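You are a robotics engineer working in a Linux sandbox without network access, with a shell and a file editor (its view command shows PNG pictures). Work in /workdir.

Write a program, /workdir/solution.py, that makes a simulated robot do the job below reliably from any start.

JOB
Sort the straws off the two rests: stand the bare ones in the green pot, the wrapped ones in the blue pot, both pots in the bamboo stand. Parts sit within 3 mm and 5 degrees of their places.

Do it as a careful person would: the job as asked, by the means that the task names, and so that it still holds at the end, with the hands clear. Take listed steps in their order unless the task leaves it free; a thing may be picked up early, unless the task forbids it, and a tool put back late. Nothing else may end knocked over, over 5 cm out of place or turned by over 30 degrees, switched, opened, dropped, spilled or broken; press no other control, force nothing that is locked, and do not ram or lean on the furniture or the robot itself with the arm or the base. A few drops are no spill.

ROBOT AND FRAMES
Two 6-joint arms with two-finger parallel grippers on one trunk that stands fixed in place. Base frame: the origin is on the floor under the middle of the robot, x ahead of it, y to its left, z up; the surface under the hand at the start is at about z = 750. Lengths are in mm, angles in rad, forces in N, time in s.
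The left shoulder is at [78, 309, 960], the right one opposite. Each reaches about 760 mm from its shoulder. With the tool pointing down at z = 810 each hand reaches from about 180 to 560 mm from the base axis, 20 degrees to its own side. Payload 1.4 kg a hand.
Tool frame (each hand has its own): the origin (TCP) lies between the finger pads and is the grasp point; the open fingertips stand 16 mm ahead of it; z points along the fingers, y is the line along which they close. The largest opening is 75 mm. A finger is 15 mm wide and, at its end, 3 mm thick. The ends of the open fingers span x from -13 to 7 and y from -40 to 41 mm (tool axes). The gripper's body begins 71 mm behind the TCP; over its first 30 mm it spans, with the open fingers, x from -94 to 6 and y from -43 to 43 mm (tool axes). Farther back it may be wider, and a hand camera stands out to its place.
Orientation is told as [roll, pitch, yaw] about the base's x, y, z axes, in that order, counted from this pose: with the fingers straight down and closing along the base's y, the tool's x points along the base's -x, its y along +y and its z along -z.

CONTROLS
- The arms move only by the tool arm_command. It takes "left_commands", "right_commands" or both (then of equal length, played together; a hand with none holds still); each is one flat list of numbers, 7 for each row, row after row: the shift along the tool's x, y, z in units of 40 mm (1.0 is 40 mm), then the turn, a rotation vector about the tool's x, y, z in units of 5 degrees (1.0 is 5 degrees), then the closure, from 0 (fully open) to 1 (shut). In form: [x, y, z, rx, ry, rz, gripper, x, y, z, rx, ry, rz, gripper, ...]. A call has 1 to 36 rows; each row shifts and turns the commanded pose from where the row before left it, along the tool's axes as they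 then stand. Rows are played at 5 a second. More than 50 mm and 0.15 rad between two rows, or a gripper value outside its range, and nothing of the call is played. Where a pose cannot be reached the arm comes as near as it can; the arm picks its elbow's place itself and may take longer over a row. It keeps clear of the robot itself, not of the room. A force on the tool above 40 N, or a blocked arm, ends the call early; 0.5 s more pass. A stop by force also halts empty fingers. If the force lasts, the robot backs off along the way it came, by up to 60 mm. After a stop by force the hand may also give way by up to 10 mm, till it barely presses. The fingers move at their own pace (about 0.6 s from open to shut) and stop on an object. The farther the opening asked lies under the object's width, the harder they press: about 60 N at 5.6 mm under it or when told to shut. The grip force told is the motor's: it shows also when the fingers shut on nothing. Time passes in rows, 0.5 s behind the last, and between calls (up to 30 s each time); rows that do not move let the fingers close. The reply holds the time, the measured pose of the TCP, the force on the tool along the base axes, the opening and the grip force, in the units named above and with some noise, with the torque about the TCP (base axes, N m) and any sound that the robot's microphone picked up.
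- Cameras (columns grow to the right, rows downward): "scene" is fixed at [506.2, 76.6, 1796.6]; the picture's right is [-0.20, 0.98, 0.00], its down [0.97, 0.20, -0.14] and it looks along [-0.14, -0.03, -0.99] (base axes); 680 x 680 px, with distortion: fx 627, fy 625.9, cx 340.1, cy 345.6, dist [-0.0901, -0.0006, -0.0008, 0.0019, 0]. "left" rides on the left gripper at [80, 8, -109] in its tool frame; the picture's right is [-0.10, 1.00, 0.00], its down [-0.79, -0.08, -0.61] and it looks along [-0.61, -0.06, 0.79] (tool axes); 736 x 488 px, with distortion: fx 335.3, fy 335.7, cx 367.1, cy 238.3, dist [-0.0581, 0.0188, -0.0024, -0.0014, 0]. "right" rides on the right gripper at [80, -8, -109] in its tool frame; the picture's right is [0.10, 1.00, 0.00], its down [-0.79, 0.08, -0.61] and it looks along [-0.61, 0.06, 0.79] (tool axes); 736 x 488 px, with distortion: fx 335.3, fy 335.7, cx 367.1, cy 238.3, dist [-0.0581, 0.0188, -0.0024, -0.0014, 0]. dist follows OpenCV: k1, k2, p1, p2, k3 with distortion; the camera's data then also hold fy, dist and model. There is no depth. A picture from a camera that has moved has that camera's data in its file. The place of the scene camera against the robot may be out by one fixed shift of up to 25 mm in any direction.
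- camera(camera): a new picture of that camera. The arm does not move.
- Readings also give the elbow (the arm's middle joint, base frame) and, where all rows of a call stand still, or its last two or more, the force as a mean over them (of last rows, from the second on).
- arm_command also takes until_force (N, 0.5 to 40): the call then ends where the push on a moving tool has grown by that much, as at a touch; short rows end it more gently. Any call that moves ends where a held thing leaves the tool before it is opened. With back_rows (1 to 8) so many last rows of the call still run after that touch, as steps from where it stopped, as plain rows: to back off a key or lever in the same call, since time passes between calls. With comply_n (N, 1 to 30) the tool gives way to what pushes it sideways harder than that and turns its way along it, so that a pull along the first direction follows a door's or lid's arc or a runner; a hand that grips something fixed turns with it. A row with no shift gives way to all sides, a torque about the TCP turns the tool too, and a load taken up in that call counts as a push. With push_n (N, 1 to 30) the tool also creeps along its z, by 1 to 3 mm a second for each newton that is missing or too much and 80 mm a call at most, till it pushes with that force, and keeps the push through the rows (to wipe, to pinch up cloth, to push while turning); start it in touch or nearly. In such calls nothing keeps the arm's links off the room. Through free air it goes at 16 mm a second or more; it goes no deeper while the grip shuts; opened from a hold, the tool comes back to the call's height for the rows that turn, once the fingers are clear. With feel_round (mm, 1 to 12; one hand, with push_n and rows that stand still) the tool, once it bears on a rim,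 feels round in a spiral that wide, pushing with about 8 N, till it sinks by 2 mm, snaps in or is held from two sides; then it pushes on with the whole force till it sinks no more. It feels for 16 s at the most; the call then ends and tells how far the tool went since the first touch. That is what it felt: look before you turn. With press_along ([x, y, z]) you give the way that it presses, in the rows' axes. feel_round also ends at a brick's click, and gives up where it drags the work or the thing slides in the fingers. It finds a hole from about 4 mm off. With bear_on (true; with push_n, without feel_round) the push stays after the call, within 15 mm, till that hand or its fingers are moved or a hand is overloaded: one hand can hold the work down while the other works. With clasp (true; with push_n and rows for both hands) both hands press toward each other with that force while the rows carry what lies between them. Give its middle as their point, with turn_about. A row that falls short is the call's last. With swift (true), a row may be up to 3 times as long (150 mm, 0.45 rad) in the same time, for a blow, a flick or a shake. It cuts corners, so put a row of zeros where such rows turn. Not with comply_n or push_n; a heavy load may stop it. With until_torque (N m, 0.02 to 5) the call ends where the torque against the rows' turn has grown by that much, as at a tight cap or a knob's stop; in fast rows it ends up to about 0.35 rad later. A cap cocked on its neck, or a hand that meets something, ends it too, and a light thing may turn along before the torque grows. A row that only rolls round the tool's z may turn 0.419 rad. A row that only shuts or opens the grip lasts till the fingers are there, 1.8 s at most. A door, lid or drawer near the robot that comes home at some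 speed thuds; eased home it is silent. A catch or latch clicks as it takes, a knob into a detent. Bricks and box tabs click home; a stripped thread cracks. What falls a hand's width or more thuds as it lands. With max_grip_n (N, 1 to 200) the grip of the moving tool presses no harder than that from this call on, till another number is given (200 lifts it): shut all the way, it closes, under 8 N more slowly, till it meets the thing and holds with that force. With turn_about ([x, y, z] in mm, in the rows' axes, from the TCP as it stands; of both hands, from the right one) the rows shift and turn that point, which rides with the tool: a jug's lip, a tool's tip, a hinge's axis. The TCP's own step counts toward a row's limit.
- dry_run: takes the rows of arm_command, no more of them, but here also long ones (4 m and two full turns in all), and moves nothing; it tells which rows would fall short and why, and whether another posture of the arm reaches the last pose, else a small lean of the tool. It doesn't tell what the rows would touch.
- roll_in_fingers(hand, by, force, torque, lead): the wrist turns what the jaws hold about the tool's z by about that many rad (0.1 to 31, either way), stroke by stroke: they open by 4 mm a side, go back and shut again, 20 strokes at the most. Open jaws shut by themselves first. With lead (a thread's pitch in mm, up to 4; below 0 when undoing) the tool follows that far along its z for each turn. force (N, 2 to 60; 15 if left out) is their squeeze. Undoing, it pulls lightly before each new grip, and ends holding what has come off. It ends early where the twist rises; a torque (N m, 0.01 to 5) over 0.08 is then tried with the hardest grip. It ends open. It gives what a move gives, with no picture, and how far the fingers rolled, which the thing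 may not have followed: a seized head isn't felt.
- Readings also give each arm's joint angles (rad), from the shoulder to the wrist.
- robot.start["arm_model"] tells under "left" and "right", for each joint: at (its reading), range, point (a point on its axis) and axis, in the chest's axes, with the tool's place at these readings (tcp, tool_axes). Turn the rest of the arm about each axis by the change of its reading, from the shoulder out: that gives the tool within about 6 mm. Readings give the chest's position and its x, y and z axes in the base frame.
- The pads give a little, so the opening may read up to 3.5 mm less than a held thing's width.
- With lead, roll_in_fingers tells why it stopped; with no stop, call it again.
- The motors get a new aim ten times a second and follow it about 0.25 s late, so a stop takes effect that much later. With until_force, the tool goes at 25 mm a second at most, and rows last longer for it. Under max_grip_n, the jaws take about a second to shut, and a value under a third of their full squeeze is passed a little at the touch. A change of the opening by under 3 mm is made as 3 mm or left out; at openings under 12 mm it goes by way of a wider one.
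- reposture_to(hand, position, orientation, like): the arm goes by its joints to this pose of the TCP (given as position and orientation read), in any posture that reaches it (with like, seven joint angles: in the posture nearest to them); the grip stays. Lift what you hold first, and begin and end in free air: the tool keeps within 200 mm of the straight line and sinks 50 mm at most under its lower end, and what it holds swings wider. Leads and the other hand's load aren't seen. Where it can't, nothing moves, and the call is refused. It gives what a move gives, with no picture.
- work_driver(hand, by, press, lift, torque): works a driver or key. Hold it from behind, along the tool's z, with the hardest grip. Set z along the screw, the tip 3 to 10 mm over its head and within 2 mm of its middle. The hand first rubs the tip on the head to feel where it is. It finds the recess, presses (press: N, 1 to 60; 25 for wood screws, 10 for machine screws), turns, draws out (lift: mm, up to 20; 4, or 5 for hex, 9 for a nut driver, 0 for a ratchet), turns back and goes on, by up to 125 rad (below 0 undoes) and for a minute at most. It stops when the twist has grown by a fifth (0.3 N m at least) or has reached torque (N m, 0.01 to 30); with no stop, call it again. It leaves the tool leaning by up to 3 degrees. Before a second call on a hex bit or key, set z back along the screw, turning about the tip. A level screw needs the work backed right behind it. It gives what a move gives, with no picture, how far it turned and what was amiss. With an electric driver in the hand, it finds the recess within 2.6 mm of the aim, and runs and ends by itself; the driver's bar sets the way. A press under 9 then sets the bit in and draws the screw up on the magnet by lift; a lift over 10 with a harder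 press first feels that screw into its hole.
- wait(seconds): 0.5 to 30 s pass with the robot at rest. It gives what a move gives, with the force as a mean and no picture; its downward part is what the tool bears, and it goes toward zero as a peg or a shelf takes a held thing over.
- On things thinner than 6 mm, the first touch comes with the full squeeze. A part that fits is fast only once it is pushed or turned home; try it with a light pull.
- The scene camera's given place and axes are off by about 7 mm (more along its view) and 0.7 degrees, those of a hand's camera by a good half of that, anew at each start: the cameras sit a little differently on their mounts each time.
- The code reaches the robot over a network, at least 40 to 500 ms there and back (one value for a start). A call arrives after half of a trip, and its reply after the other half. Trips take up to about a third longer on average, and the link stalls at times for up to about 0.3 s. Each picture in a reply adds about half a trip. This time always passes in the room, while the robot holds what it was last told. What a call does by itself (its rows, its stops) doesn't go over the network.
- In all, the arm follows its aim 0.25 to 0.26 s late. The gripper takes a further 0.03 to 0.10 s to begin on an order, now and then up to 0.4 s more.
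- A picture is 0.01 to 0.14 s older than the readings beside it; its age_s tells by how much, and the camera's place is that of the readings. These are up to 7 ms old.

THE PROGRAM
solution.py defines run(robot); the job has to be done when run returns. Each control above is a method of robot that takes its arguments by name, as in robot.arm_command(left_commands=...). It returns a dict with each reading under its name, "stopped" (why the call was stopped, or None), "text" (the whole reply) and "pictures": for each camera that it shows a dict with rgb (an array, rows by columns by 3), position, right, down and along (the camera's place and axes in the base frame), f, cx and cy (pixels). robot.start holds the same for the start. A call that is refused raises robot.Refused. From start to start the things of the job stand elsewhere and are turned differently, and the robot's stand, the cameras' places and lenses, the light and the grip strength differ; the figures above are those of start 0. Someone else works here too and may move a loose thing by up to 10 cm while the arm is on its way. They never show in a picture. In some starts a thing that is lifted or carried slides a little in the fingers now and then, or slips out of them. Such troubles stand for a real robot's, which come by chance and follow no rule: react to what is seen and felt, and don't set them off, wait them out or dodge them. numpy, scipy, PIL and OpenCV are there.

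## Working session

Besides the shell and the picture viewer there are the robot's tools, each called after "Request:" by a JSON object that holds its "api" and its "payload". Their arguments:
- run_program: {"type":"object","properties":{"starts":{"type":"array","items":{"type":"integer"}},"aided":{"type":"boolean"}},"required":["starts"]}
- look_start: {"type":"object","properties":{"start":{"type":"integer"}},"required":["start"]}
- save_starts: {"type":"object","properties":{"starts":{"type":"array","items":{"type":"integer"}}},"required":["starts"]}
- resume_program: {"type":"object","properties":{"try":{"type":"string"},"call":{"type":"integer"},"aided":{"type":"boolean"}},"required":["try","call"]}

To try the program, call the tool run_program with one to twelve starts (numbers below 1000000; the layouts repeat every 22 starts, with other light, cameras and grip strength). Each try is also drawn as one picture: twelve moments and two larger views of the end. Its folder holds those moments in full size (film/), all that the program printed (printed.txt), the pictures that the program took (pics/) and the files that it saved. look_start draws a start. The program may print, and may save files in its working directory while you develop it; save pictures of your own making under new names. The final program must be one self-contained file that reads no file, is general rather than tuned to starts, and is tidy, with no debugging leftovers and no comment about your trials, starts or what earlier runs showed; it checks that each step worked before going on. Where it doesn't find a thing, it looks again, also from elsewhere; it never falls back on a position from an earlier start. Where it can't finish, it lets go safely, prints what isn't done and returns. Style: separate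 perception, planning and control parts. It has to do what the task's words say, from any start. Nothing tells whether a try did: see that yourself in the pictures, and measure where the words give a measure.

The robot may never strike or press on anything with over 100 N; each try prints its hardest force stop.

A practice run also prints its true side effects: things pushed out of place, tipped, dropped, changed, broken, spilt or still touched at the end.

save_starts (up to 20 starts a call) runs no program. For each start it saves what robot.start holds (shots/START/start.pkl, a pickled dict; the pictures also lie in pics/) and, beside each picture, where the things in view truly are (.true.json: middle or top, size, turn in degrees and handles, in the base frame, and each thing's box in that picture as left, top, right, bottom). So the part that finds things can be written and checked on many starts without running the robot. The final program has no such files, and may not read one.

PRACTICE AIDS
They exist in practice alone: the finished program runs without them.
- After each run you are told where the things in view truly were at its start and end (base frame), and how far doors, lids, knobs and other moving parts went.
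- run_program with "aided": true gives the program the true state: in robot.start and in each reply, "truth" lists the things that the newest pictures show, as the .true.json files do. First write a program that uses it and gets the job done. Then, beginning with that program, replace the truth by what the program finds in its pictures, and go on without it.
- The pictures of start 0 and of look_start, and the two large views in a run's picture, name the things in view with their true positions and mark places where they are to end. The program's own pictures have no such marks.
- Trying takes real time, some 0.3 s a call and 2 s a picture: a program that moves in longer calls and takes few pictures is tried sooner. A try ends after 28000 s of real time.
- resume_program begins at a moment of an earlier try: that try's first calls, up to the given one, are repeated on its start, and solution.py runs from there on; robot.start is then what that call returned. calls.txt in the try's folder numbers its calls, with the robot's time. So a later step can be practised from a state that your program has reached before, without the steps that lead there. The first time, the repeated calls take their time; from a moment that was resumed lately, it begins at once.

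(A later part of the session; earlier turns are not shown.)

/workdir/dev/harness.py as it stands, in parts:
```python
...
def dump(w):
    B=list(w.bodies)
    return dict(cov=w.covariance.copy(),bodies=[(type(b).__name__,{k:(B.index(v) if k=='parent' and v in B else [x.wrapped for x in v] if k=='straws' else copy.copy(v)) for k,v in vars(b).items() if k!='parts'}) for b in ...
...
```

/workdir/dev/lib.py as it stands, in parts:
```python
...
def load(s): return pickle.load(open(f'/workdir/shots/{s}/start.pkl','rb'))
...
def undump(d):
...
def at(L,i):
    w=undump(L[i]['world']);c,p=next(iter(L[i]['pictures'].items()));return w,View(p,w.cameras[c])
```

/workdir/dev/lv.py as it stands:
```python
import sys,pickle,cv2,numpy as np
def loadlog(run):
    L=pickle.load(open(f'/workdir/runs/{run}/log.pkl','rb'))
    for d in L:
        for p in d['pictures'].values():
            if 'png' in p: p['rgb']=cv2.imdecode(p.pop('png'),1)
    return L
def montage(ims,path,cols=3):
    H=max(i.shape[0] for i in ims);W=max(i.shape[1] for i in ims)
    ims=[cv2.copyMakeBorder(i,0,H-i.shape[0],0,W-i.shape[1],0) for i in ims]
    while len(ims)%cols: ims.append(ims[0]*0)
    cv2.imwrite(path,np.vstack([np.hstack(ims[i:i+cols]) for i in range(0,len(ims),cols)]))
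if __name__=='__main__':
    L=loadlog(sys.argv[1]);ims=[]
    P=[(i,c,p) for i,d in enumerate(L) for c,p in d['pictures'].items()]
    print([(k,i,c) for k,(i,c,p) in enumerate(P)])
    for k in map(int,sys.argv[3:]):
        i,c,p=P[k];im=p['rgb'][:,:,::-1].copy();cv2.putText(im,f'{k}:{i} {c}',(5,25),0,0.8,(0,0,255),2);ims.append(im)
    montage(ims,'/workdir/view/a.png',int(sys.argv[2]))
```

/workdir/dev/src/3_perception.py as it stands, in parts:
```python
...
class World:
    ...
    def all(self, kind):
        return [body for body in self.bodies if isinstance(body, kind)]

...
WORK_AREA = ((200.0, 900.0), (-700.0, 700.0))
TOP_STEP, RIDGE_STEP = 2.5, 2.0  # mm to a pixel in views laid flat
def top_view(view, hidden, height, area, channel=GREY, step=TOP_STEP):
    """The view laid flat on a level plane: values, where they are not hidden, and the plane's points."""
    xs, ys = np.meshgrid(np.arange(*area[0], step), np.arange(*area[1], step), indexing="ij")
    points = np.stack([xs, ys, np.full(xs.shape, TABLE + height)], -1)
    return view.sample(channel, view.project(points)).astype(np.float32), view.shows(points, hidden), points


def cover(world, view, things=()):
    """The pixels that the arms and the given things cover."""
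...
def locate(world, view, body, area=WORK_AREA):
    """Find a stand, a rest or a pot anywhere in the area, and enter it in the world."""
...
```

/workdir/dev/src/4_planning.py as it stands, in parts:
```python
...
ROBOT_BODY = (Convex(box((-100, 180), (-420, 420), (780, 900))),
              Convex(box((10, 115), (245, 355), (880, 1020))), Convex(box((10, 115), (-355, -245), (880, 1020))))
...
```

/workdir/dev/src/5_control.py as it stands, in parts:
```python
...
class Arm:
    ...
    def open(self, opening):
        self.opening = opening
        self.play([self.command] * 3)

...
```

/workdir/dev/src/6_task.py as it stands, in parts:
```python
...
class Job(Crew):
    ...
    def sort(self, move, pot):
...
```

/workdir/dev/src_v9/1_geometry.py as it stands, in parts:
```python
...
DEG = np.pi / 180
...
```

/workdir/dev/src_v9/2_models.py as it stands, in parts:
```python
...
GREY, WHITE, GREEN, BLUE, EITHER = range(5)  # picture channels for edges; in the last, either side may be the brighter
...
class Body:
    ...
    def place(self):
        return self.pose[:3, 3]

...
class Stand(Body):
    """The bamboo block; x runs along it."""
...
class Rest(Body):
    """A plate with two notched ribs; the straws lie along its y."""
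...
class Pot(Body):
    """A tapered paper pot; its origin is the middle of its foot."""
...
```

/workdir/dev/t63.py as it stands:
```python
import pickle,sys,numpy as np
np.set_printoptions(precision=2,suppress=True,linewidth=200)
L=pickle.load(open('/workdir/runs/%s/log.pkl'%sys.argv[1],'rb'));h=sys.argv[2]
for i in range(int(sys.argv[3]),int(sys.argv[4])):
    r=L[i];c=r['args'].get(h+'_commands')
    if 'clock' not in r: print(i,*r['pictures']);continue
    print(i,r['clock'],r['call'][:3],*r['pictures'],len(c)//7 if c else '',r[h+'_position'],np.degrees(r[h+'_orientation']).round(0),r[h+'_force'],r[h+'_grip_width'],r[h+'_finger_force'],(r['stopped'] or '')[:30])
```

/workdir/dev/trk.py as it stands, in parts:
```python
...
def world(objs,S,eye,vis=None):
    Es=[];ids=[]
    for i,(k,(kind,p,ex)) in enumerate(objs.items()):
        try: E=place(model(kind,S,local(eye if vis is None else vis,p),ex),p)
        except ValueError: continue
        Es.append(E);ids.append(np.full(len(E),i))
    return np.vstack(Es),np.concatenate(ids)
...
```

View /workdir/view/a.png

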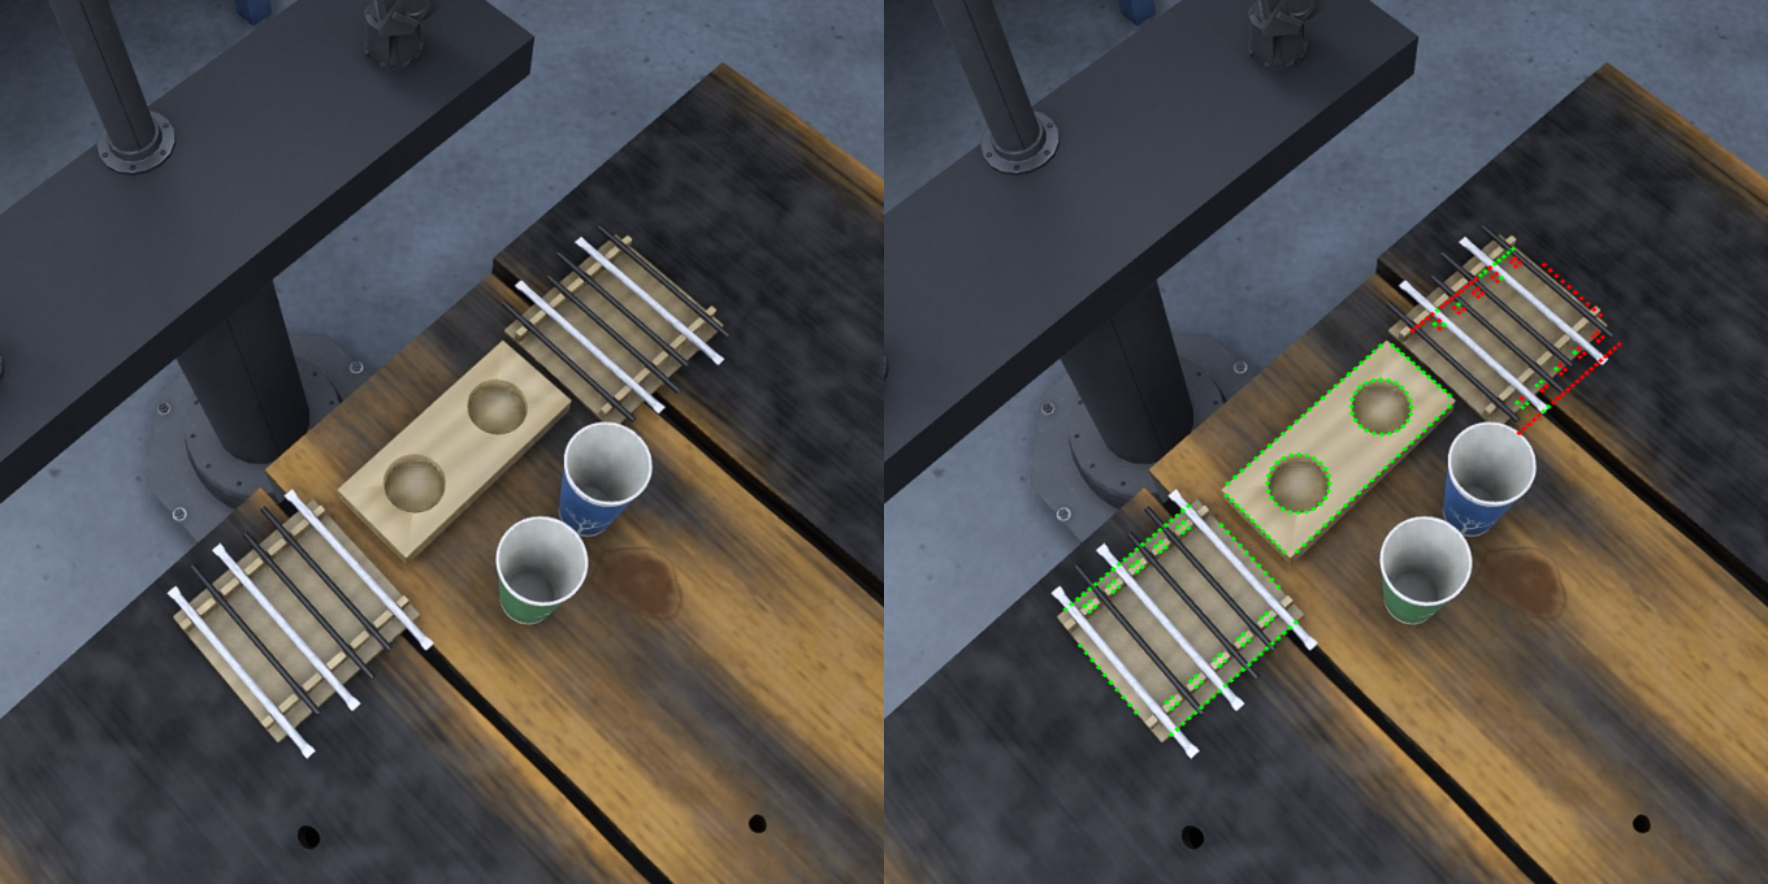

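```bash
cd /workdir/dev; ls ../runs/*/log.pkl | wc -l; df -h /workdir | tail -1; cat > mkscenes.py <<'E'
from lib import *
import os
out=[]
for f in sorted(glob.glob('/workdir/runs/*/log.pkl')):
    run=f.split('/')[-2]
    try: L=pickle.load(open(f,'rb'))
    except Exception as e: print(run,e);continue
    if len(L)<36 or L[0].get('clock')!=0: continue
    i=next((i for i in range(1,20) if 'scene' in L[i]['pictures'] and 'world' in L[i]),None)
    if i is None or len(L[i]['world']['bodies'])!=5: continue
    pickle.dump(L[:40],open(f'/workdir/dev/heads/{run}.pkl','wb'));out.append((run,i))
print(len(out),out[::10])
E
mkdir -p heads; python mkscenes.py; du -sh heads
```

```text
162
/dev/vda        252G   32G   50G  39% /
149 [('008_start1', 15), ('010_start51', 15), ('012_start88', 15), ('012_start98', 15), ('014_start91', 15), ('015_start115', 15), ('017_start9', 15), ('018_start150', 15), ('019_start172', 15), ('022_start184', 15), ('023_start206', 15), ('023_start216', 15), ('027_start226', 15), ('052_start4009', 15), ('058_start4019', 15)]
2.0G	heads
```

```bash
cd /workdir/dev; cat > t68.py <<'E'
from lib import *
import os
def head(f):
    L=pickle.load(open(f,'rb'))
    for d in L:
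        for p in d['pictures'].values(): p['rgb']=cv2.imdecode(p.pop('png'),1)
    return L
def scores(world,view,kind,hidden,area=WORK_AREA):
    rim = 60 if kind is Pot else 150
    area = [(low - rim, high + rim) for low, high in area]
    values, clear, points = top_view(view, hidden, kind.PATTERN_HEIGHT, area, WHITE if kind is Pot else GREY)
    values[~clear] = np.median(values[clear])
    values += world.random.normal(0, 3, values.shape).astype(np.float32)
    half = int(rim / TOP_STEP)
    xs, ys = np.mgrid[-half:half + 1, -half:half + 1] * TOP_STEP
    S = []
    for angle in kind.PATTERN_TURNS:
        pattern, counts = kind.pattern(xs * np.cos(angle) + ys * np.sin(angle), ys * np.cos(angle) - xs * np.sin(angle))
        S.append(cv2.matchTemplate(values, pattern.astype(np.float32), cv2.TM_CCOEFF_NORMED, mask=counts.astype(np.float32)))
    S, points = np.nan_to_num(S).max(0), points[half:-half, half:-half]
    out=[]
    while len(out)<25 and S.max()>0.2:
        r,c=np.unravel_index(S.argmax(),S.shape);out.append((S.max(),points[r,c,:2]));S[np.linalg.norm(points-points[r,c],axis=-1)<45]=0
    return out
if __name__=='__main__':
  k=int(sys.argv[1])
  for f in sorted(glob.glob('heads/*.pkl'))[k::2]:
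    L=head(f)
    w,v=at(L,15)
    j=next(j for j in range(16,40) if 'world' in L[j] and sum(b[0]=='Pot' for b in L[j]['world']['bodies'])>=2)
    w2=undump(L[j]['world']);line=f[6:-4]
    for kind in (Stand,Rest,Pot):
        c=scores(w,v,kind,cover(w,v))
        for t in w2.all(kind):
            r=next((n for n,(s,p) in enumerate(c) if np.linalg.norm(p-t.place[:2])<25),None)
            line+=' %s%s/%.2f'%(kind.__name__[0],r,c[r][0] if r is not None else 0)
    print(line,j,flush=True)
E
export OMP_NUM_THREADS=1; (timeout 550 python t68.py 0 > o1.txt &) ; timeout 550 python t68.py 1 > o2.txt; sleep 5; cat o1.txt o2.txt | sort | awk '{bad=0; if($2!~/^S0/)bad=1; if($3!~/^R[01]\//||$4!~/^R[01]\//)bad=1; if($5!~/^P[01]\//||$6!~/^P[01]\//)bad=1; if(bad||$7!=17)print}'; cat o1.txt o2.txt | wc -l
```

```text
008_start1 SNone/0.00 R0/0.88 RNone/0.00 P0/0.85 P1/0.80 17
010_start57 S0/0.87 R0/0.80 RNone/0.00 P0/0.79 PNone/0.00 17
012_start96 S0/0.91 R0/0.86 R16/0.51 P0/0.86 P1/0.81 17
014_start99 S0/0.87 R0/0.81 RNone/0.00 P0/0.87 P1/0.86 17
018_start150 S0/0.89 RNone/0.00 R0/0.79 P0/0.82 P1/0.80 17
022_start189 S0/0.90 R0/0.88 RNone/0.00 P0/0.87 P1/0.80 17
023_start205 S0/0.88 R0/0.88 R2/0.66 P1/0.87 P0/0.88 17
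023_start211 S0/0.90 R0/0.80 R2/0.73 P0/0.88 P1/0.86 17
027_start218 S0/0.90 R0/0.89 R10/0.57 P0/0.90 P1/0.85 17
052_start4007 S0/0.85 R0/0.86 RNone/0.00 P0/0.79 P1/0.78 17
052_start4011 S0/0.89 R0/0.87 R3/0.65 P1/0.90 P0/0.92 17
058_start4018 S0/0.90 R0/0.83 RNone/0.00 P0/0.86 P1/0.84 19
058_start4020 SNone/0.00 RNone/0.00 RNone/0.00 PNone/0.00 PNone/0.00 19
058_start4024 S0/0.87 R0/0.82 RNone/0.00 P0/0.85 P1/0.77 17
148
```

```bash
cd /workdir/dev; cat > t69.py <<'E'
from t68 import *
k=int(sys.argv[1])
class Table(Body):
    parts=ROBOT_BODY
names='008_start1 010_start57 012_start96 014_start99 018_start150 022_start189 023_start205 023_start211 027_start218 052_start4007 052_start4011 058_start4018 058_start4020 058_start4024'.split()
for n in names[k::2]:
    L=head(f'heads/{n}.pkl')
    w,v=at(L,15);w.cracked=False
    st=Stand('stand',None);ok=locate(w,v,st);line=n+' %s '%ok
    for _ in range(2): ok=locate(w,v,Pot('pot',None));line+=' %s'%ok
    for label,things in (('none',[]),('stand',[st]),('all',w.things()),('all+t',w.things()+[Table('t',np.eye(4))])):
        c=scores(w,v,Rest,cover(w,v,things))
        line+='\n   %-6s'%label+' '.join('%.2f(%d,%d)'%(s,*p) for s,p in c[:5])
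    print(line,flush=True)
E
export OMP_NUM_THREADS=1; (timeout 550 python t69.py 0 > o1.txt &) ; timeout 550 python t69.py 1 > o2.txt; sleep 5; cat o1.txt o2.txt
```

```text
008_start1 True  True True
   none  0.91(507,-360) 0.74(437,202) 0.65(897,55) 0.64(255,-347) 0.61(257,-302)
   stand 0.91(507,-360) 0.72(437,202) 0.65(897,55) 0.64(255,-367) 0.64(257,-312)
   all   0.91(507,-360) 0.73(437,202) 0.65(897,55) 0.64(255,-370) 0.63(257,-312)
   all+t 0.91(507,-360) 0.72(437,202) 0.65(897,55) 0.62(852,55) 0.61(250,-370)
012_start96 True  True True
   none  0.86(480,-290) 0.67(482,255) 0.66(897,97) 0.60(852,97) 0.56(200,572)
   stand 0.86(480,-290) 0.67(482,255) 0.66(897,97) 0.60(852,97) 0.56(200,572)
   all   0.86(480,-290) 0.67(482,255) 0.66(897,97) 0.63(815,97) 0.56(200,572)
   all+t 0.86(480,-290) 0.67(482,255) 0.66(897,97) 0.64(815,97) 0.56(225,-350)
018_start150 True  True True
   none  0.79(480,195) 0.78(470,-370) 0.67(897,22) 0.64(227,-465) 0.64(852,22)
   stand 0.79(480,195) 0.78(470,-370) 0.67(897,22) 0.64(227,-467) 0.64(852,22)
   all   0.79(480,195) 0.78(470,-370) 0.67(897,22) 0.64(227,-467) 0.64(852,22)
   all+t 0.79(480,195) 0.78(470,-370) 0.67(897,22) 0.64(852,22) 0.63(807,22)
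023_start205 True  True True
   none  0.89(420,250) 0.67(852,80) 0.66(475,-275) 0.63(807,80) 0.62(762,77)
   stand 0.89(420,250) 0.67(852,80) 0.66(475,-275) 0.63(807,80) 0.63(762,77)
   all   0.89(420,250) 0.67(852,80) 0.66(475,-275) 0.63(807,80) 0.63(762,77)
   all+t 0.89(420,250) 0.67(852,80) 0.66(475,-275) 0.63(807,80) 0.62(762,77)
027_start218 True  True True
   none  0.88(435,-457) 0.73(465,140) 0.67(897,-37) 0.64(852,-37) 0.63(790,-40)
   stand 0.88(435,-457) 0.74(465,140) 0.67(897,-37) 0.64(852,-37) 0.63(792,-40)
   all   0.88(435,-457) 0.74(465,140) 0.67(897,-37) 0.64(852,-37) 0.63(787,-40)
   all+t 0.88(435,-457) 0.73(465,140) 0.67(897,-37) 0.64(852,-37) 0.63(792,-40)
052_start4011 True  True True
   none  0.89(400,225) 0.67(850,55) 0.66(805,55) 0.65(457,-297) 0.63(737,52)
   stand 0.89(400,225) 0.67(850,55) 0.66(805,55) 0.65(457,-297) 0.63(740,52)
   all   0.89(400,225) 0.67(847,55) 0.66(802,55) 0.65(457,-297) 0.63(737,52)
   all+t 0.89(400,225) 0.67(847,55) 0.66(802,55) 0.65(457,-297) 0.63(740,52)
058_start4020 True  True True
   none  0.79(437,-235) 0.72(217,-357) 0.69(217,-312) 0.64(210,167) 0.64(205,342)
   stand 0.79(437,-235) 0.72(217,-355) 0.69(217,-310) 0.64(210,160) 0.64(205,340)
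   all   0.79(437,-235) 0.72(217,-355) 0.69(217,-310) 0.67(435,250) 0.64(210,162)
   all+t 0.79(437,-235) 0.67(435,250) 0.61(785,110) 0.60(217,-360) 0.59(830,110)
010_start57 True  True True
   none  0.80(527,-315) 0.70(245,-440) 0.70(510,272) 0.63(897,92) 0.63(235,-392)
   stand 0.80(527,-315) 0.70(245,-435) 0.70(510,272) 0.63(235,-390) 0.63(897,90)
   all   0.80(527,-315) 0.70(245,-435) 0.70(510,272) 0.67(892,92) 0.63(235,-390)
   all+t 0.80(527,-315) 0.70(510,272) 0.67(892,92) 0.61(260,-437) 0.59(847,92)
014_start99 True  True True
   none  0.82(522,280) 0.79(567,-242) 0.66(257,420) 0.65(260,465) 0.61(855,92)
   stand 0.82(522,280) 0.79(567,-242) 0.66(257,425) 0.64(260,470) 0.62(857,92)
   all   0.82(522,280) 0.79(567,-242) 0.66(257,420) 0.65(260,465) 0.62(857,92)
   all+t 0.82(522,280) 0.79(567,-242) 0.70(277,-335) 0.68(275,-380) 0.67(277,-290)
022_start189 True  True True
   none  0.89(537,-347) 0.71(515,215) 0.68(242,300) 0.67(242,255) 0.66(242,345)
   stand 0.89(537,-347) 0.72(515,215) 0.68(242,300) 0.67(242,255) 0.66(242,350)
   all   0.89(537,-347) 0.72(515,215) 0.68(242,300) 0.67(242,255) 0.66(242,345)
   all+t 0.89(537,-347) 0.71(515,215) 0.66(275,-407) 0.66(865,57) 0.60(245,430)
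023_start211 True  True True
   none  0.79(530,-342) 0.73(505,245) 0.71(247,-455) 0.64(897,67) 0.62(792,65)
   stand 0.79(530,-342) 0.73(505,245) 0.71(247,-455) 0.64(897,67) 0.62(792,65)
   all   0.79(530,-342) 0.73(505,245) 0.71(247,-455) 0.67(892,67) 0.62(217,395)
   all+t 0.79(530,-342) 0.73(505,245) 0.68(892,67) 0.65(265,-465) 0.60(847,67)
052_start4007 True  True True
   none  0.87(480,205) 0.72(440,-370) 0.67(877,35) 0.61(252,-72) 0.60(252,-142)
   stand 0.87(480,205) 0.72(440,-370) 0.68(877,35) 0.61(252,-72) 0.60(252,-142)
   all   0.87(480,205) 0.72(440,-370) 0.70(865,35) 0.61(252,-72) 0.61(820,35)
   all+t 0.87(480,205) 0.72(440,-370) 0.70(865,35) 0.61(820,35) 0.55(200,-607)
058_start4018 True  True True
   none  0.84(447,-295) 0.73(215,-340) 0.72(215,-285) 0.70(215,-440) 0.70(217,-240)
   stand 0.84(447,-295) 0.73(215,-340) 0.72(215,-282) 0.70(215,-440) 0.70(217,-237)
   all   0.84(447,-295) 0.73(215,-340) 0.72(215,-285) 0.70(215,-440) 0.70(217,-240)
   all+t 0.84(447,-295) 0.66(460,272) 0.64(845,112) 0.62(797,112) 0.62(215,-442)
058_start4024 True  True True
   none  0.83(472,125) 0.74(442,-477) 0.66(872,-47) 0.64(227,-375) 0.64(802,-47)
   stand 0.83(472,125) 0.74(442,-475) 0.66(872,-47) 0.64(227,-375) 0.64(802,-47)
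   all   0.83(472,125) 0.74(442,-475) 0.66(872,-47) 0.64(227,-375) 0.63(800,-47)
   all+t 0.83(472,125) 0.74(442,-477) 0.66(872,-47) 0.64(827,-47) 0.62(782,-47)
```

```bash
cd /workdir/dev; cat > t70.py <<'E'
from t68 import *
k=int(sys.argv[1])
def sc2(world,view,hidden,med,rib,border):
    rim=150;area = [(low - rim, high + rim) for low, high in WORK_AREA]
    values, clear, points = top_view(view, hidden, 8., area, GREY)
    values[~clear] = np.median(values[clear])
    if med: values=cv2.medianBlur(values.astype(np.uint8),med).astype(np.float32)
    values += world.random.normal(0, 3, values.shape).astype(np.float32)
    half = int(rim / TOP_STEP)
    xs, ys = np.mgrid[-half:half + 1, -half:half + 1] * TOP_STEP
    S = []
    for angle in np.arange(68,113,4)*DEG:
        x,y=xs * np.cos(angle) + ys * np.sin(angle), ys * np.cos(angle) - xs * np.sin(angle)
        if med:
            outside = np.maximum(abs(x) - Rest.HALF_X, abs(y) - Rest.HALF_Y);pattern,counts=(outside<0)*1.,outside<border
        else: pattern, counts = Rest.pattern(x,y)
        S.append(cv2.matchTemplate(values, pattern.astype(np.float32), cv2.TM_CCOEFF_NORMED, mask=counts.astype(np.float32)))
    S, points = np.nan_to_num(S).max(0), points[half:-half, half:-half]
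    out=[]
    while len(out)<25 and S.max()>0.2:
        r,c=np.unravel_index(S.argmax(),S.shape);out.append((S.max(),points[r,c,:2]));S[np.linalg.norm(points-points[r,c],axis=-1)<45]=0
    return out
R=[]
for f in sorted(glob.glob('heads/*.pkl'))[k::2]:
    if '4020' in f: continue
    L=head(f)
    w,v=at(L,15)
    j=next(j for j in range(16,40) if 'world' in L[j] and sum(b[0]=='Pot' for b in L[j]['world']['bodies'])>=2)
    w,_=at(L,j);v.camera=w.cameras['scene']
    for h,g in zip(w.hands.values(),at(L,15)[0].hands.values()): h.joints=g.joints
    hid=cover(w,v,w.all((Stand,Pot)));row=[]
    for med,border in ((0,14),(7,14),(9,14),(9,24),(13,24)):
        c=sc2(w,v,hid,med,0,border)
        false=max(s for s,p in c if all(np.linalg.norm(p-t.place[:2])>60 for t in w.all(Rest)))
        row.append([(lambda s,p:(s-false,np.linalg.norm(p-t.place[:2])))(*next(((s,p) for s,p in c if np.linalg.norm(p-t.place[:2])<60),(0,t.place[:2]+99))) for t in w.all(Rest)])
    R.append(row)
pickle.dump(R,open(f'r{k}.pkl','wb'))
E
export OMP_NUM_THREADS=1; (timeout 550 python t70.py 0 > o1.txt 2>&1 &) ; timeout 550 python t70.py 1 ; sleep 8; cat o1.txt; python -c "
import pickle,numpy as np
R=np.array(pickle.load(open('r0.pkl','rb'))+pickle.load(open('r1.pkl','rb')))
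np.set_printoptions(precision=2,suppress=True,linewidth=200)
for k in range(R.shape[1]): print(k,np.sort(R[:,k,:,0].ravel())[[0,1,2,3,5,10,30,150]],np.sort(R[:,k,:,1].ravel())[[-1,-2,-3,-5,-10,-30,150]])
"
```

```text
0 [-0.14 -0.14 -0.07 -0.06 -0.04  0.    0.06  0.17] [24.52 23.91 23.32 22.68  5.71  3.38  1.54]
1 [-0.08 -0.05 -0.05 -0.02 -0.01 -0.    0.03  0.11] [27.1  17.77 10.21  8.29  5.42  2.73  1.4 ]
2 [-0.02  0.03  0.03  0.03  0.04  0.05  0.09  0.16] [27.1  10.27 10.21  8.97  8.8   7.82  1.76]
3 [0.01 0.05 0.05 0.06 0.07 0.09 0.12 0.19] [22.13 11.64 11.32 10.78 10.45  9.09  1.98]
4 [0.04 0.06 0.07 0.08 0.09 0.11 0.13 0.21] [22.13 11.37 11.32 10.78 10.67  9.86  2.54]
```

```bash
cd /workdir/dev; grep -n "POT\|squeeze\|placed\|TROUBLE" ../runs/058_start4016/dev.txt | head -30; python t63.py 058_start4016 left 343 358;python t63.py 058_start4016 right 343 358; cat g4.py g2.py
```

```text
102:POT 289 green pot right [ 352.7 -141.6  758. ]
108:  squeeze 306 65.1/3.0S 65.1/3.1 65.0
116:  placed [ 0.1 -1.9  0.3]
117:POT 327 blue pot left [352.3 -16.9 758. ]
126:  squeeze 349 63.0/4.1S 62.4/4.8 65.0
128:TROUBLE 354 the stand is not where it was
130:TROUBLE 359 the stand is not where it was
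136:TROUBLE 392 the blue pot cannot be found
145:POT 398 green pot right [ 328.4 -149.2  758. ]
148:TROUBLE 402 the blue pot is not where it was
155:POT 409 green pot right [ 328.4 -149.2  758. ]
158:TROUBLE 413 the blue pot is not where it was
165:POT 420 green pot right [ 328.4 -149.2  758. ]
177:  squeeze 447 63.6/4.5S 63.6/5.0 65.0
185:TROUBLE 471 the right arm has no free way
192:POT 478 green pot right [ 471.2 -132.   750. ]
195:TROUBLE 482 the blue pot is not where it was
207:POT 495 green pot right [ 471.2 -132.   750. ]
210:TROUBLE 499 the blue pot is not where it was
343 679.1 arm 5 [460.6, 33.4, 835.2] [  4. -70. -65.] [-1.1, 1.3, 1.0] 75.0 0.0 
344 left
345 681.2 arm 6 [475.9, 7.7, 837.4] [  5. -70. -66.] [-2.1, 2.0, 1.7] 75.0 0.1 
346 682.4 arm 3 [475.9, 8.6, 834.1] [  3. -70. -64.] [-1.6, 1.0, 0.7] 75.0 0.1 
347 684.2 arm 6 [489.5, -16.8, 835.8] [  3. -70. -64.] [-1.6, 1.9, 0.8] 75.0 0.2 
348 685.2 arm 4 [490.2, -15.9, 835.8] [  2. -70. -64.] [0.3, -0.1, 1.1] 63.0 4.1 stopped in row 1 (left hand): 
349 686.7 arm 4 [487.3, -19.3, 837.9] [  3. -70. -64.] [3.3, -1.9, -2.8] 62.4 4.8 
350 689.4 arm 8 [487.8, -19.6, 882.5] [  3. -70. -64.] [-0.9, 0.6, -0.9] 63.9 6.8 
351 694.0 arm 15 [353.0, -9.6, 886.9] [  8. -71. -79.] [4.7, -0.1, -0.8] 63.6 5.0 
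352 left
353 right
354 scene
355 700.5 arm 3 [352.8, -9.7, 886.9] [  8. -71. -79.] [3.1, -0.9, -1.4] 63.6 5.0 
356 704.6 arm 14 [467.0, -30.6, 856.9] [-23. -69. -51.] [-4.8, -0.1, 7.2] 64.5 9.8 
357 left
343 679.1 arm  [240.4, -268.0, 961.0] [  3. -46.  68.] [1.4, 0.8, -1.0] 75.0 0.0 
344 left
345 681.2 arm  [240.4, -268.0, 961.0] [  3. -46.  68.] [0.0, 0.0, 0.0] 75.0 0.1 
346 682.4 arm  [240.4, -268.0, 961.0] [  3. -46.  68.] [0.7, -0.1, 0.3] 75.0 0.0 
347 684.2 arm  [240.4, -268.0, 961.0] [  3. -46.  68.] [0.2, 0.3, 0.6] 75.0 0.1 
348 685.2 arm  [240.4, -268.0, 961.0] [  3. -46.  68.] [0.5, 0.2, -0.3] 75.0 0.1 stopped in row 1 (left hand): 
349 686.7 arm  [240.6, -268.0, 961.1] [  3. -46.  68.] [0.0, 0.5, -0.7] 75.0 0.0 
350 689.4 arm  [240.6, -268.0, 961.1] [  3. -46.  68.] [0.0, -0.4, 0.5] 75.0 0.1 
351 694.0 arm  [240.6, -268.0, 961.1] [  3. -46.  68.] [0.5, -0.4, 0.4] 75.0 0.2 
352 left
353 right
354 scene
355 700.5 arm  [240.6, -268.0, 961.1] [  3. -46.  68.] [0.6, 0.3, -0.1] 75.0 0.1 
356 704.6 arm  [240.6, -268.0, 961.1] [  3. -46.  68.] [0.0, 0.3, -0.1] 75.0 0.1 
357 left
def ladder(robot,variants,reps,deep=3):
    P0=read_pose(robot.start,'left');S=dict(cmd=P0,P=P0);rnd=np.random.default_rng(1)
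    def go(o,n=3,**k):
        t=to_twist(inverse(S['cmd'])@S['P']);S['cmd']=S['P']
        r=robot.arm_command(left_commands=[*map(float,t[3:]/40),*map(float,t[:3]/(5*DEG)),1-o/75]+[0,0,0,0,0,0,1-o/75]*(n-1),**k)
        if r['stopped']: S['cmd']=read_pose(r,'left')
        return r['left_grip_width'],r['left_finger_force'],bool(r['stopped']),'crack' in r['text']
    for cap,aim in variants:
        out=[]
        for rep in range(reps):
            if rep%5==0:
                T=[t['centre'] for t in robot.camera(camera='scene')['truth'] if 'blue' in t['name']][0]
                S['P']=shift(*(np.array([T[0]-726,T[1]-36,0])+deep*unit(P0[:3,2]*[1,1,0])))@P0;go(75,3)
            R=[go(aim,int(rnd.integers(1,4)),max_grip_n=cap),go(aim,1),go(aim,3)];go(75,2)
            out.append([min(r[0] for r in R),max(r[1] for r in R),R[-1][0],R[-1][1],any(r[2] for r in R)])
            if any(r[3] for r in R): print('CRACK',cap,aim,rep,R);return
        a=np.array(out,float)
        print(cap,aim,'minw',np.sort(a[:,0])[:4],'maxf',np.sort(a[:,1])[-3:],'end w %.1f..%.1f f %.1f %.1f %.1f stops %d'%(a[:,2].min(),a[:,2].max(),*np.percentile(a[:,3],[0,50,100]),a[:,4].sum()),T[:2])
HAND='left'
def run(robot):
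    np.set_printoptions(precision=1,suppress=True)
    S=dict(cmd=read_pose(robot.start,HAND)); P0=S['cmd'].copy()
    def go(o,n=3,d=(0,0,0),**k):
        goal=shift(*d)@P0; rows=[]; start=S['cmd']
        for i in range(n):
            p=between(start,goal,(i+1)/n if np.linalg.norm(goal[:3,3]-start[:3,3])>10 else 1); t=to_twist(inverse(S['cmd'])@p); rows+=[*(t[3:]/40),*(t[:3]/(5*DEG)),1-o/75]; S['cmd']=p
        r=robot.arm_command(**{HAND+'_commands':[float(x) for x in rows]},**k)
        ex=[l[:16].replace('stopped in row ','S') for l in r['text'].split('\n') if not l.startswith(('left','right','chest','clock','truth'))]
        if r['stopped']: S['cmd']=read_pose(r,HAND)
        S['r']=r
        return '%.1f/%.1f%s'%(r[HAND+'_grip_width'],r[HAND+'_finger_force'],''.join(ex))
    def pot(): return np.array([t['centre'] for t in robot.camera(camera='scene')['truth'] if 'blue' in t['name']][0])
    T0=T=pot();back=-unit(P0[:3,2]*[1,1,0])
    for rep in range(30):
        o=65;d=(T-T0)*[1,1,0];u=d+[0,0,45]
        go(75,3,d)
        s=' '.join([go(o,4,d,max_grip_n=200),go(o,4,d)]);z0=S['r'][HAND+'_position'][2]
        s+=' | '+' '.join([go(o,8,u),go(o,8,u)]);slide=pot()[2]-T0[2]-(S['r'][HAND+'_position'][2]-z0)
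        go(o,8,d-[0,0,slide]);go(75,3,d-[0,0,slide]);T=pot()
        print(s,'slide %.0f'%slide,(T-T0).round())
        if 'crack' in s or abs(T[2]-T0[2])>10: break
```

```bash
cd /workdir/runs; for r in 053 054 055 056 057 059; do echo "== $r"; cat ${r}_*/printed.txt | cut -c1-200 | head -22; done; cd ../dev; diff -r src_v9 src; cat g5.py g3.py | head -40
```

```text
== 053
1 [[-0.3, -0.3, -0.3, -0.2, 0.1, 0.5, 0.5], [0.0, 0.0, 0.0, 0.1, 0.1, 0.2, 0.2], [-0.3, -0.3, -0.3, -0.2, 0.1, 0.5, 0.5], [0.7, 0.8, 0.8, 1.0, 1.3, 1.3, 1.3]]
  odd []
3 [[-0.3, -0.3, -0.3, -0.2, 0.1, 0.5, 0.5], [0.0, 0.0, 0.0, 0.1, 0.1, 0.1, 0.2], [-0.3, -0.3, -0.3, -0.2, 0.1, 0.5, 0.5], [1.1, 1.1, 1.2, 1.2, 1.2, 1.4, 1.8]]
  odd []
== 054
64 minw 62.2 maxf 3.4 end w 62.2..63.9 f 1.6 2.3 2.8 stops 20
63 minw 61.2 maxf 5.1 end w 61.2..63.2 f 1.6 2.5 5.1 stops 20
62 minw 60.5 maxf 5.9 end w 60.5..62.2 f 1.9 2.7 3.5 stops 20
CRACK 61 2 [(70.0, 0.0, False, False), (64.9, 0.9, True, False), (59.5, 38.7, True, True), (61.2, 2.8, False, False)]
== 055
65 minw 65.3 maxf 2.9 end w 65.3..65.6 f 1.3 2.0 2.9 stops 0
64 minw 63.9 maxf 3.4 end w 63.9..64.6 f 2.0 2.7 3.4 stops 7
63 minw 63.2 maxf 4.0 end w 63.2..63.6 f 1.7 2.4 3.6 stops 3
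62 minw 60.2 maxf 4.3 end w 60.2..62.6 f 0.1 2.8 4.1 stops 12
61 minw 61.5 maxf 2.7 end w 61.5..61.5 f 1.4 2.2 2.7 stops 0
60 minw 59.8 maxf 3.4 end w 59.8..60.5 f 2.2 2.7 3.4 stops 10
59 minw 57.5 maxf 5.1 end w 57.5..59.5 f 2.4 3.5 5.1 stops 1
58 minw 58.1 maxf 4.5 end w 58.1..58.8 f 3.2 3.9 4.5 stops 0
57 minw 57.5 maxf 5.6 end w 57.5..57.8 f 4.1 4.5 5.6 stops 0
== 056
200 66 minw [66.3 66.3 66.3 66.3] maxf [2.5 2.5 2.5] end w 66.3..66.3 f 0.5 1.8 2.5 stops 0 [728.0, 37.0]
200 65.5 minw [63.9 63.9 64.3 64.3] maxf [3.8 3.9 4.2] end w 63.9..66.0 f 1.7 2.3 3.3 stops 24 [728.0, 38.0]
200 65 minw [65.3 65.3 65.3 65.3] maxf [2.7 2.8 2.8] end w 65.3..65.3 f 1.2 1.9 2.3 stops 0 [730.0, 38.0]
200 64.5 minw [62.6 62.6 62.9 62.9] maxf [4.1 4.2 4.3] end w 62.6..64.9 f 1.4 2.3 4.3 stops 25 [731.0, 40.0]
200 64 minw [63.9 64.3 64.3 64.3] maxf [2.7 2.8 3. ] end w 63.9..64.6 f 1.4 2.0 2.5 stops 1 [731.0, 40.0]
2 64.5 minw [62.2 63.2 63.6 63.6] maxf [ 4.8  6.6 10.4] end w 63.2..65.6 f 1.1 1.9 2.6 stops 19 [733.0, 44.0]
3 64.5 minw [63.2 63.2 63.2 63.6] maxf [ 8.2  9.1 13.2] end w 63.2..64.9 f 1.1 1.8 2.8 stops 25 [731.0, 46.0]
4 64.5 minw [57.5 61.2 61.9 62.6] maxf [11.6 13.5 29.8] end w 57.5..64.9 f 1.2 2.1 29.8 stops 25 [724.0, 51.0]
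1 0 minw [57.8 60.9 61.5 61.5] maxf [ 8.7 10.4 14.9] end w 58.5..71.1 f 0.5 1.9 4.7 stops 0 [727.0, 49.0]
2 0 minw [59.5 60.2 61.2 61.5] maxf [ 9.6 12.1 12.3] end w 59.8..65.6 f 1.2 1.9 4.8 stops 1 [725.0, 50.0]
200 63 minw [62.9 63.2 63.2 63.2] maxf [3.  3.3 3.3] end w 62.9..63.6 f 1.6 2.3 3.3 stops 2 [726.0, 47.0]
200 62 minw [59.8 60.5 62.2 62.2] maxf [3.5 3.5 4.4] end w 60.5..62.6 f 1.6 2.4 3.4 stops 4 [729.0, 45.0]
200 61 minw [61.2 61.2 61.2 61.2] maxf [3.7 3.7 4. ] end w 61.2..61.5 f 2.1 3.1 3.7 stops 1 [735.0, 43.0]
200 60 minw [60.2 60.2 60.2 60.2] maxf [4.2 4.3 4.4] end w 60.2..60.9 f 2.8 3.5 4.4 stops 0 [739.0, 44.0]
== 057
7 63 63.6/2.1 63.6/2.5 63.2/2.3 63.2/2.4 63.2/2.3 63.2/1.8 -1.0 [[726.0, 37.0, 824.0]]
7 63 63.2/2.2 63.2/1.7 63.2/2.4 63.2/2.3 63.2/1.9 63.2/2.0 0.7 [[724.0, 39.0, 824.0]]
7 63 63.2/2.2 63.2/1.7 63.2/1.6S5 63.2/1.2 63.2/1.9 63.2/1.9 0.1 [[722.0, 41.0, 824.0]]
7 63 63.2/2.2 63.6/2.5 63.6/2.4 63.6/1.7 63.6/2.6 63.2/2.4 0.3 [[721.0, 41.0, 824.0]]
9 63 63.2/2.1 63.2/2.4 63.2/2.5 63.2/2.0 63.2/1.7 63.2/1.7 0.7 [[721.0, 42.0, 824.0]]
9 63 63.2/1.4 63.2/2.6 63.2/3.0 63.2/2.0 63.2/2.3 63.2/1.9 -0.0 [[720.0, 43.0, 824.0]]
9 63 63.2/2.1 63.2/2.1 63.2/1.8 63.2/1.9 63.2/2.1 63.2/1.7 0.5 [[720.0, 43.0, 824.0]]
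3 64 64.6/2.4 64.6/2.7 64.6/2.6 64.6/2.2 64.6/2.1 64.6/2.3 0.5 [[718.0, 44.0, 824.0]]
3 64 64.6/2.5 64.6/2.3 64.6/2.7 64.6/2.7 64.6/2.3 64.6/2.9 1.4 [[717.0, 44.0, 824.0]]
3 64 64.6/2.6 64.6/2.6 64.6/2.4 64.6/2.5 64.6/2.4 64.6/2.4 0.3 [[716.0, 44.0, 824.0]]
0 64 64.6/2.9 64.6/2.9 64.6/2.3 64.6/2.8 64.6/2.7 64.6/2.4 1.9 [[715.0, 43.0, 824.0]]
0 64 64.6/2.8 64.6/2.8 64.6/3.0 64.6/2.9 64.6/2.2 64.6/3.1 1.6 [[712.0, 43.0, 824.0]]
0 64 64.3/3.1 64.3/3.3 64.3/3.0 64.3/3.1 64.3/3.1 64.3/2.6 1.9 [[710.0, 43.0, 824.0]]
0 65 65.6/2.4 65.6/2.6 65.6/2.5 65.6/2.4 65.6/3.3 65.6/2.8 2.8 [[708.0, 43.0, 824.0]]
0 65 65.6/2.5 65.6/2.9 65.6/2.4 65.6/2.6 65.6/2.8 65.3/2.2 2.8 [[706.0, 43.0, 824.0]]
0 65 65.6/2.3 65.6/3.2 65.6/2.4 65.6/2.5 65.6/2.3 65.3/2.6 3.5 [[704.0, 43.0, 824.0]]
-4 65 65.6/2.5 65.6/2.6 65.6/3.0 65.6/2.3 65.6/2.6 65.6/2.5 3.3 [[703.0, 41.0, 824.0]]
-4 65 64.9/2.2S4 64.9/2.4 64.9/3.0 64.9/2.6 64.9/1.9 64.9/2.1 -1.7 [[703.0, 41.0, 824.0]]
-4 65 65.6/2.5 65.6/2.7 65.6/3.2 65.6/2.9 65.6/2.8 65.6/3.2 -0.5 [[703.0, 41.0, 824.0]]
== 059
63.0/4.0S2 62.4/4.9 | 64.5/3.7 64.5/3.4 slide -0 [ 0. -1.  0.]
63.3/4.0S1 61.5/34.5 | 65.1/2.8 65.1/2.2 slide -0 [-3. -2.  0.]
63.0/3.1S2 63.6/17.7 | 65.1/1.7 65.1/2.3 slide -2 [-5. -4.  0.]
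63.3/2.7S3 63.3/3.1 | 63.3/2.4 63.3/3.0 slide -1 [-7. -5.  0.]
65.4/1.3S2 65.1/2.3 | 65.1/1.1 65.1/2.0 slide -0 [-10.  -4.   0.]
62.7/4.1S3 60.6/30.1 | 65.4/2.0 65.4/2.0 slide -1 [-13.  -5.   0.]
66.3/2.2S3 65.1/2.0 | 65.1/2.0 65.1/2.1 slide 0 [-14.  -5.   0.]
62.7/4.0S2 65.1/2.5 | 65.1/2.2 65.1/1.4 slide -0 [-16.  -6.   0.]
63.3/2.8S2 65.1/1.4 | 65.1/1.6 65.1/1.7 slide -0 [-18.  -7.   0.]
65.1/1.8S3 58.8/19.4 | 65.4/1.3 65.4/1.9 slide 0 [-18.  -8.   0.]
62.4/3.8S2 65.1/1.8 | 65.1/2.1 65.1/2.2 slide -1 [-19.  -9.   0.]
65.4/0.5S3 65.1/2.2 | 65.1/1.6 65.1/1.6 slide -0 [-21.  -9.   0.]
64.8/0.0S3 65.1/1.8 | 65.1/2.0 65.1/2.2 slide -1 [-23.  -9.   0.]
65.1/1.9S2 63.3/6.8 | 65.1/2.5 65.1/1.9 slide 0 [-24.  -9.   0.]
62.4/3.2S2 65.1/1.9 | 65.1/1.9 65.1/2.2 slide -1 [-26. -10.   0.]
63.3/3.1S2 63.9/2.2 | 63.9/2.3 63.9/2.1 slide -0 [-29. -10.   0.]
62.4/3.0S2 64.8/10.6 | 65.4/2.1 65.4/1.5 slide -2 [-29. -10.   0.]
65.7/1.3S3 65.1/2.3 | 65.1/2.4 65.1/2.2 slide -1 [-31.  -9.   0.]
64.5/0.0S3 64.8/2.3 | 64.8/2.7 64.8/1.7 slide -1 [-33.  -9.   0.]
62.7/3.2S2 64.5/0.0 | 64.8/2.2 64.8/1.7 slide -1 [-35.  -9.   0.]
65.1/0.4S2 65.4/1.9 | 65.4/1.6 65.4/1.4 slide -0 [-37.  -9.   0.]
63.0/2.8S1 64.5/2.4 | 64.5/2.1 64.5/1.9 slide 0 [-39. -11.   0.]
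diff -r src_v9/3_perception.py src/3_perception.py
111a112
>         self.cracked = False  # whether something was heard to crack
120a122
>         self.cracked |= "heard: crack" in reply["text"]
diff -r src_v9/4_planning.py src/4_planning.py
433a434,439
> def pot_opening(hold, place):
>     """The opening that dents the pot by about 3 mm a side; less in a shallow grip. The gripper goes by whole mm."""
>     short = np.linalg.norm((hold[:3, 3] - place)[:2])
>     return float(round(65 - max(short - 11, 0) / 4))
> 
> 
diff -r src_v9/5_control.py src/5_control.py
4a5,6
> LEAST_GRIP = 0.7  # empty fingers read less than this force
> 
9a12,15
> class Slip(Trouble):
>     """The robot stopped a move, as it took a held thing to have left the fingers."""
> 
> 
38c44
<                 raise Trouble(f"the {self.name} arm stopped: {fault}")
---
>                 raise (Slip if "left the tool" in str(fault) else Trouble)(f"the {self.name} arm stopped: {fault}")
102a109,118
>     def squeeze(self, opening):
>         """Close on a soft thing in one go, to a set opening; a set force would be passed at the touch, and crush it.
> 
>         As the thing gives, the robot may take it for lost, so the grip has to be judged afterwards.
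>         """
>         self.opening, pose = opening, self.command
>         for _ in range(2):
>             with contextlib.suppress(Slip):
>                 self.play([pose] * 4, max_grip_n=200)
> 
104,106c120,122
<         """Whether the fingers, on their way to shut, stand about as far apart as that thing is wide."""
<         low, high = (4.5, 10.0) if isinstance(thing, Straw) else (50.0, 73.0)
<         return max(low, self.opening) < self.hand.opening < high
---
>         """Whether the fingers stand about as far apart as that thing is wide."""
>         low, high = (5.0, 10.0) if isinstance(thing, Straw) else (55.0, 72.0)
>         return low < self.hand.opening < high
110c126
<         if self.spans(thing) and self.hand.grip <= 1:
---
>         if self.spans(thing) and self.hand.grip < LEAST_GRIP:
112c128
<         return self.spans(thing) and self.hand.grip > 1
---
>         return self.spans(thing) and self.hand.grip >= LEAST_GRIP
diff -r src_v9/6_task.py src/6_task.py
457c457
<         arm.shut(0.0, 4)
---
>         arm.squeeze(pot_opening(hold, pot.place))
539,540c539,540
<             if world.held(hand) is None and arm.opening < STRAW_OPENING:
<                 arm.open(FULL_OPENING if hand.opening > STRAW_OPENING or isinstance(thing, Pot) else STRAW_OPENING)
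---
>             if world.held(hand) is None and arm.opening not in (STRAW_OPENING, FULL_OPENING):
>                 arm.open(FULL_OPENING if max(arm.opening, hand.opening) > STRAW_OPENING else STRAW_OPENING)
599a600,601
>     if job.world.cracked:
>         faults.append("something was heard to crack")
def ladder(robot,variants,reps,deep=3):
    P0=read_pose(robot.start,'left');S=dict(cmd=P0,P=P0);rnd=np.random.default_rng(1)
    def go(o,n=3,**k):
        t=to_twist(inverse(S['cmd'])@S['P']);S['cmd']=S['P']
        r=robot.arm_command(left_commands=[*map(float,t[3:]/40),*map(float,t[:3]/(5*DEG)),1-o/75]+[0,0,0,0,0,0,1-o/75]*(n-1),**k)
        if r['stopped']: S['cmd']=read_pose(r,'left')
        return r['left_grip_width'],r['left_finger_force'],bool(r['stopped']),'crack' in r['text']
    for cap,aim in variants:
        out=[]
        for rep in range(reps):
            if rep%5==0:
                T=[t['centre'] for t in robot.camera(camera='scene')['truth'] if 'blue' in t['name']][0]
                S['P']=shift(*(np.array([T[0]-726,T[1]-36,0])+deep*unit(P0[:3,2]*[1,1,0])))@P0;go(75,3)
            R=[go(aim,int(rnd.integers(1,4)),max_grip_n=cap),go(aim,1),go(aim,3)];go(75,2)
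            out.append([min(r[0] for r in R),max(r[1] for r in R),R[-1][0],R[-1][1],any(r[2] for r in R)])
            if any(r[3] for r in R): print('CRACK',cap,aim,rep,R);return
        a=np.array(out,float)
        print(cap,aim,'minw',np.sort(a[:,0])[:4],'maxf',np.sort(a[:,1])[-3:],'end w %.1f..%.1f f %.1f %.1f %.1f stops %d'%(a[:,2].min(),a[:,2].max(),*np.percentile(a[:,3],[0,50,100]),a[:,4].sum()),T[:2])
def run(robot): ladder(robot,[(200,66),(200,65.5),(200,65),(200,64.5),(200,64),(2,64.5),(3,64.5),(4,64.5),(1,0),(2,0),(200,63),(200,62),(200,61),(200,60)],25)
import collections
def run(robot):
    def go(o,n=3,h='right',**k):
        r=robot.arm_command(**{h+'_commands':[0,0,0,0,0,0,1-o/75]*n},**k)
        return r[h+'_grip_width'],r[h+'_finger_force'],r['clock']
    for n in (1,3):
        out=[]
        for rep in range(14):
            t=go(75,2,max_grip_n=200)[2]
            for o in (71.3,67.5,63.8,60.1,56.4):
                w,f,t2=go(o,n); r=robot.wait(seconds=0.5)
                out.append((w-o,f,r['right_grip_width']-o,t2-t)); t=r['clock']
        a=np.array(out)
        print(n,np.percentile(a,[0,5,25,50,75,95,100],axis=0).round(1).T.tolist())
        print('  odd',[tuple(x.round(1).tolist()) for x in a if abs(x[0])>1.2 or abs(x[2])>1.2 or x[1]>1])
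```

```bash
cd /workdir/runs; ls 056_start3002 059_start4016; head -3 056_start3002/calls.txt | cut -c1-200; grep -n "max_grip_n" 056_start3002/calls.txt | grep -v '"max_grip_n": 8' | head -3 | cut -c1-200; ls -d *3002; cd ../dev; cat t61.py; python t61.py 037 | tail -50
```

```text
056_start3002:
calls.txt
film
film.png
pics
printed.txt
solution.py

059_start4016:
calls.txt
film
film.png
pics
printed.txt
solution.py
1 0.1 s camera
2 2.8 s arm_command
3 2.9 s camera
037_start3002
038_start3002
039_start3002
040_start3002
041_start3002
042_start3002
043_start3002
044_start3002
045_start3002
046_start3002
047_start3002
048_start3002
049_start3002
050_start3002
051_start3002
053_start3002
054_start3002
055_start3002
056_start3002
057_start3002
import pickle,glob,numpy as np,sys
for d in sorted(glob.glob('/workdir/runs/0*')):
    n=int(d.split('/')[-1][:3])
    if n not in map(int,sys.argv[1:]): continue
    try: L=pickle.load(open(d+'/log.pkl','rb'))
    except Exception as e: continue
    for h in ('left','right'):
        seq=[];cmd=75
        for i,r in enumerate(L):
            w,f=r.get(h+'_grip_width'),r.get(h+'_finger_force')
            if w is None: continue
            c=r['args'].get(h+'_commands')
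            if c: cmd=75*(1-c[-1])
            if cmd<70 and w>45 and not 20<cmd<30: seq.append((i,w,f,bool(r['stopped']),r[h+'_orientation'][1]))
            else:
                if len(seq)>2:
                    a=np.array(seq)
                    print(d[14:],h[0],seq[0][0],'pitch %.0f'%np.degrees(-a[0,4]),'first %.1f/%.1f'%tuple(a[0,1:3]),'w %.1f..%.1f'%(a[:,1].min(),a[:,1].max()),'f %.1f %.1f %.1f'%(a[:,2].min(),np.median(a[:,2]),a[:,2].max()),'stops',[int(x[0]) for x in a if x[3]])
                seq=[]
    del L
```

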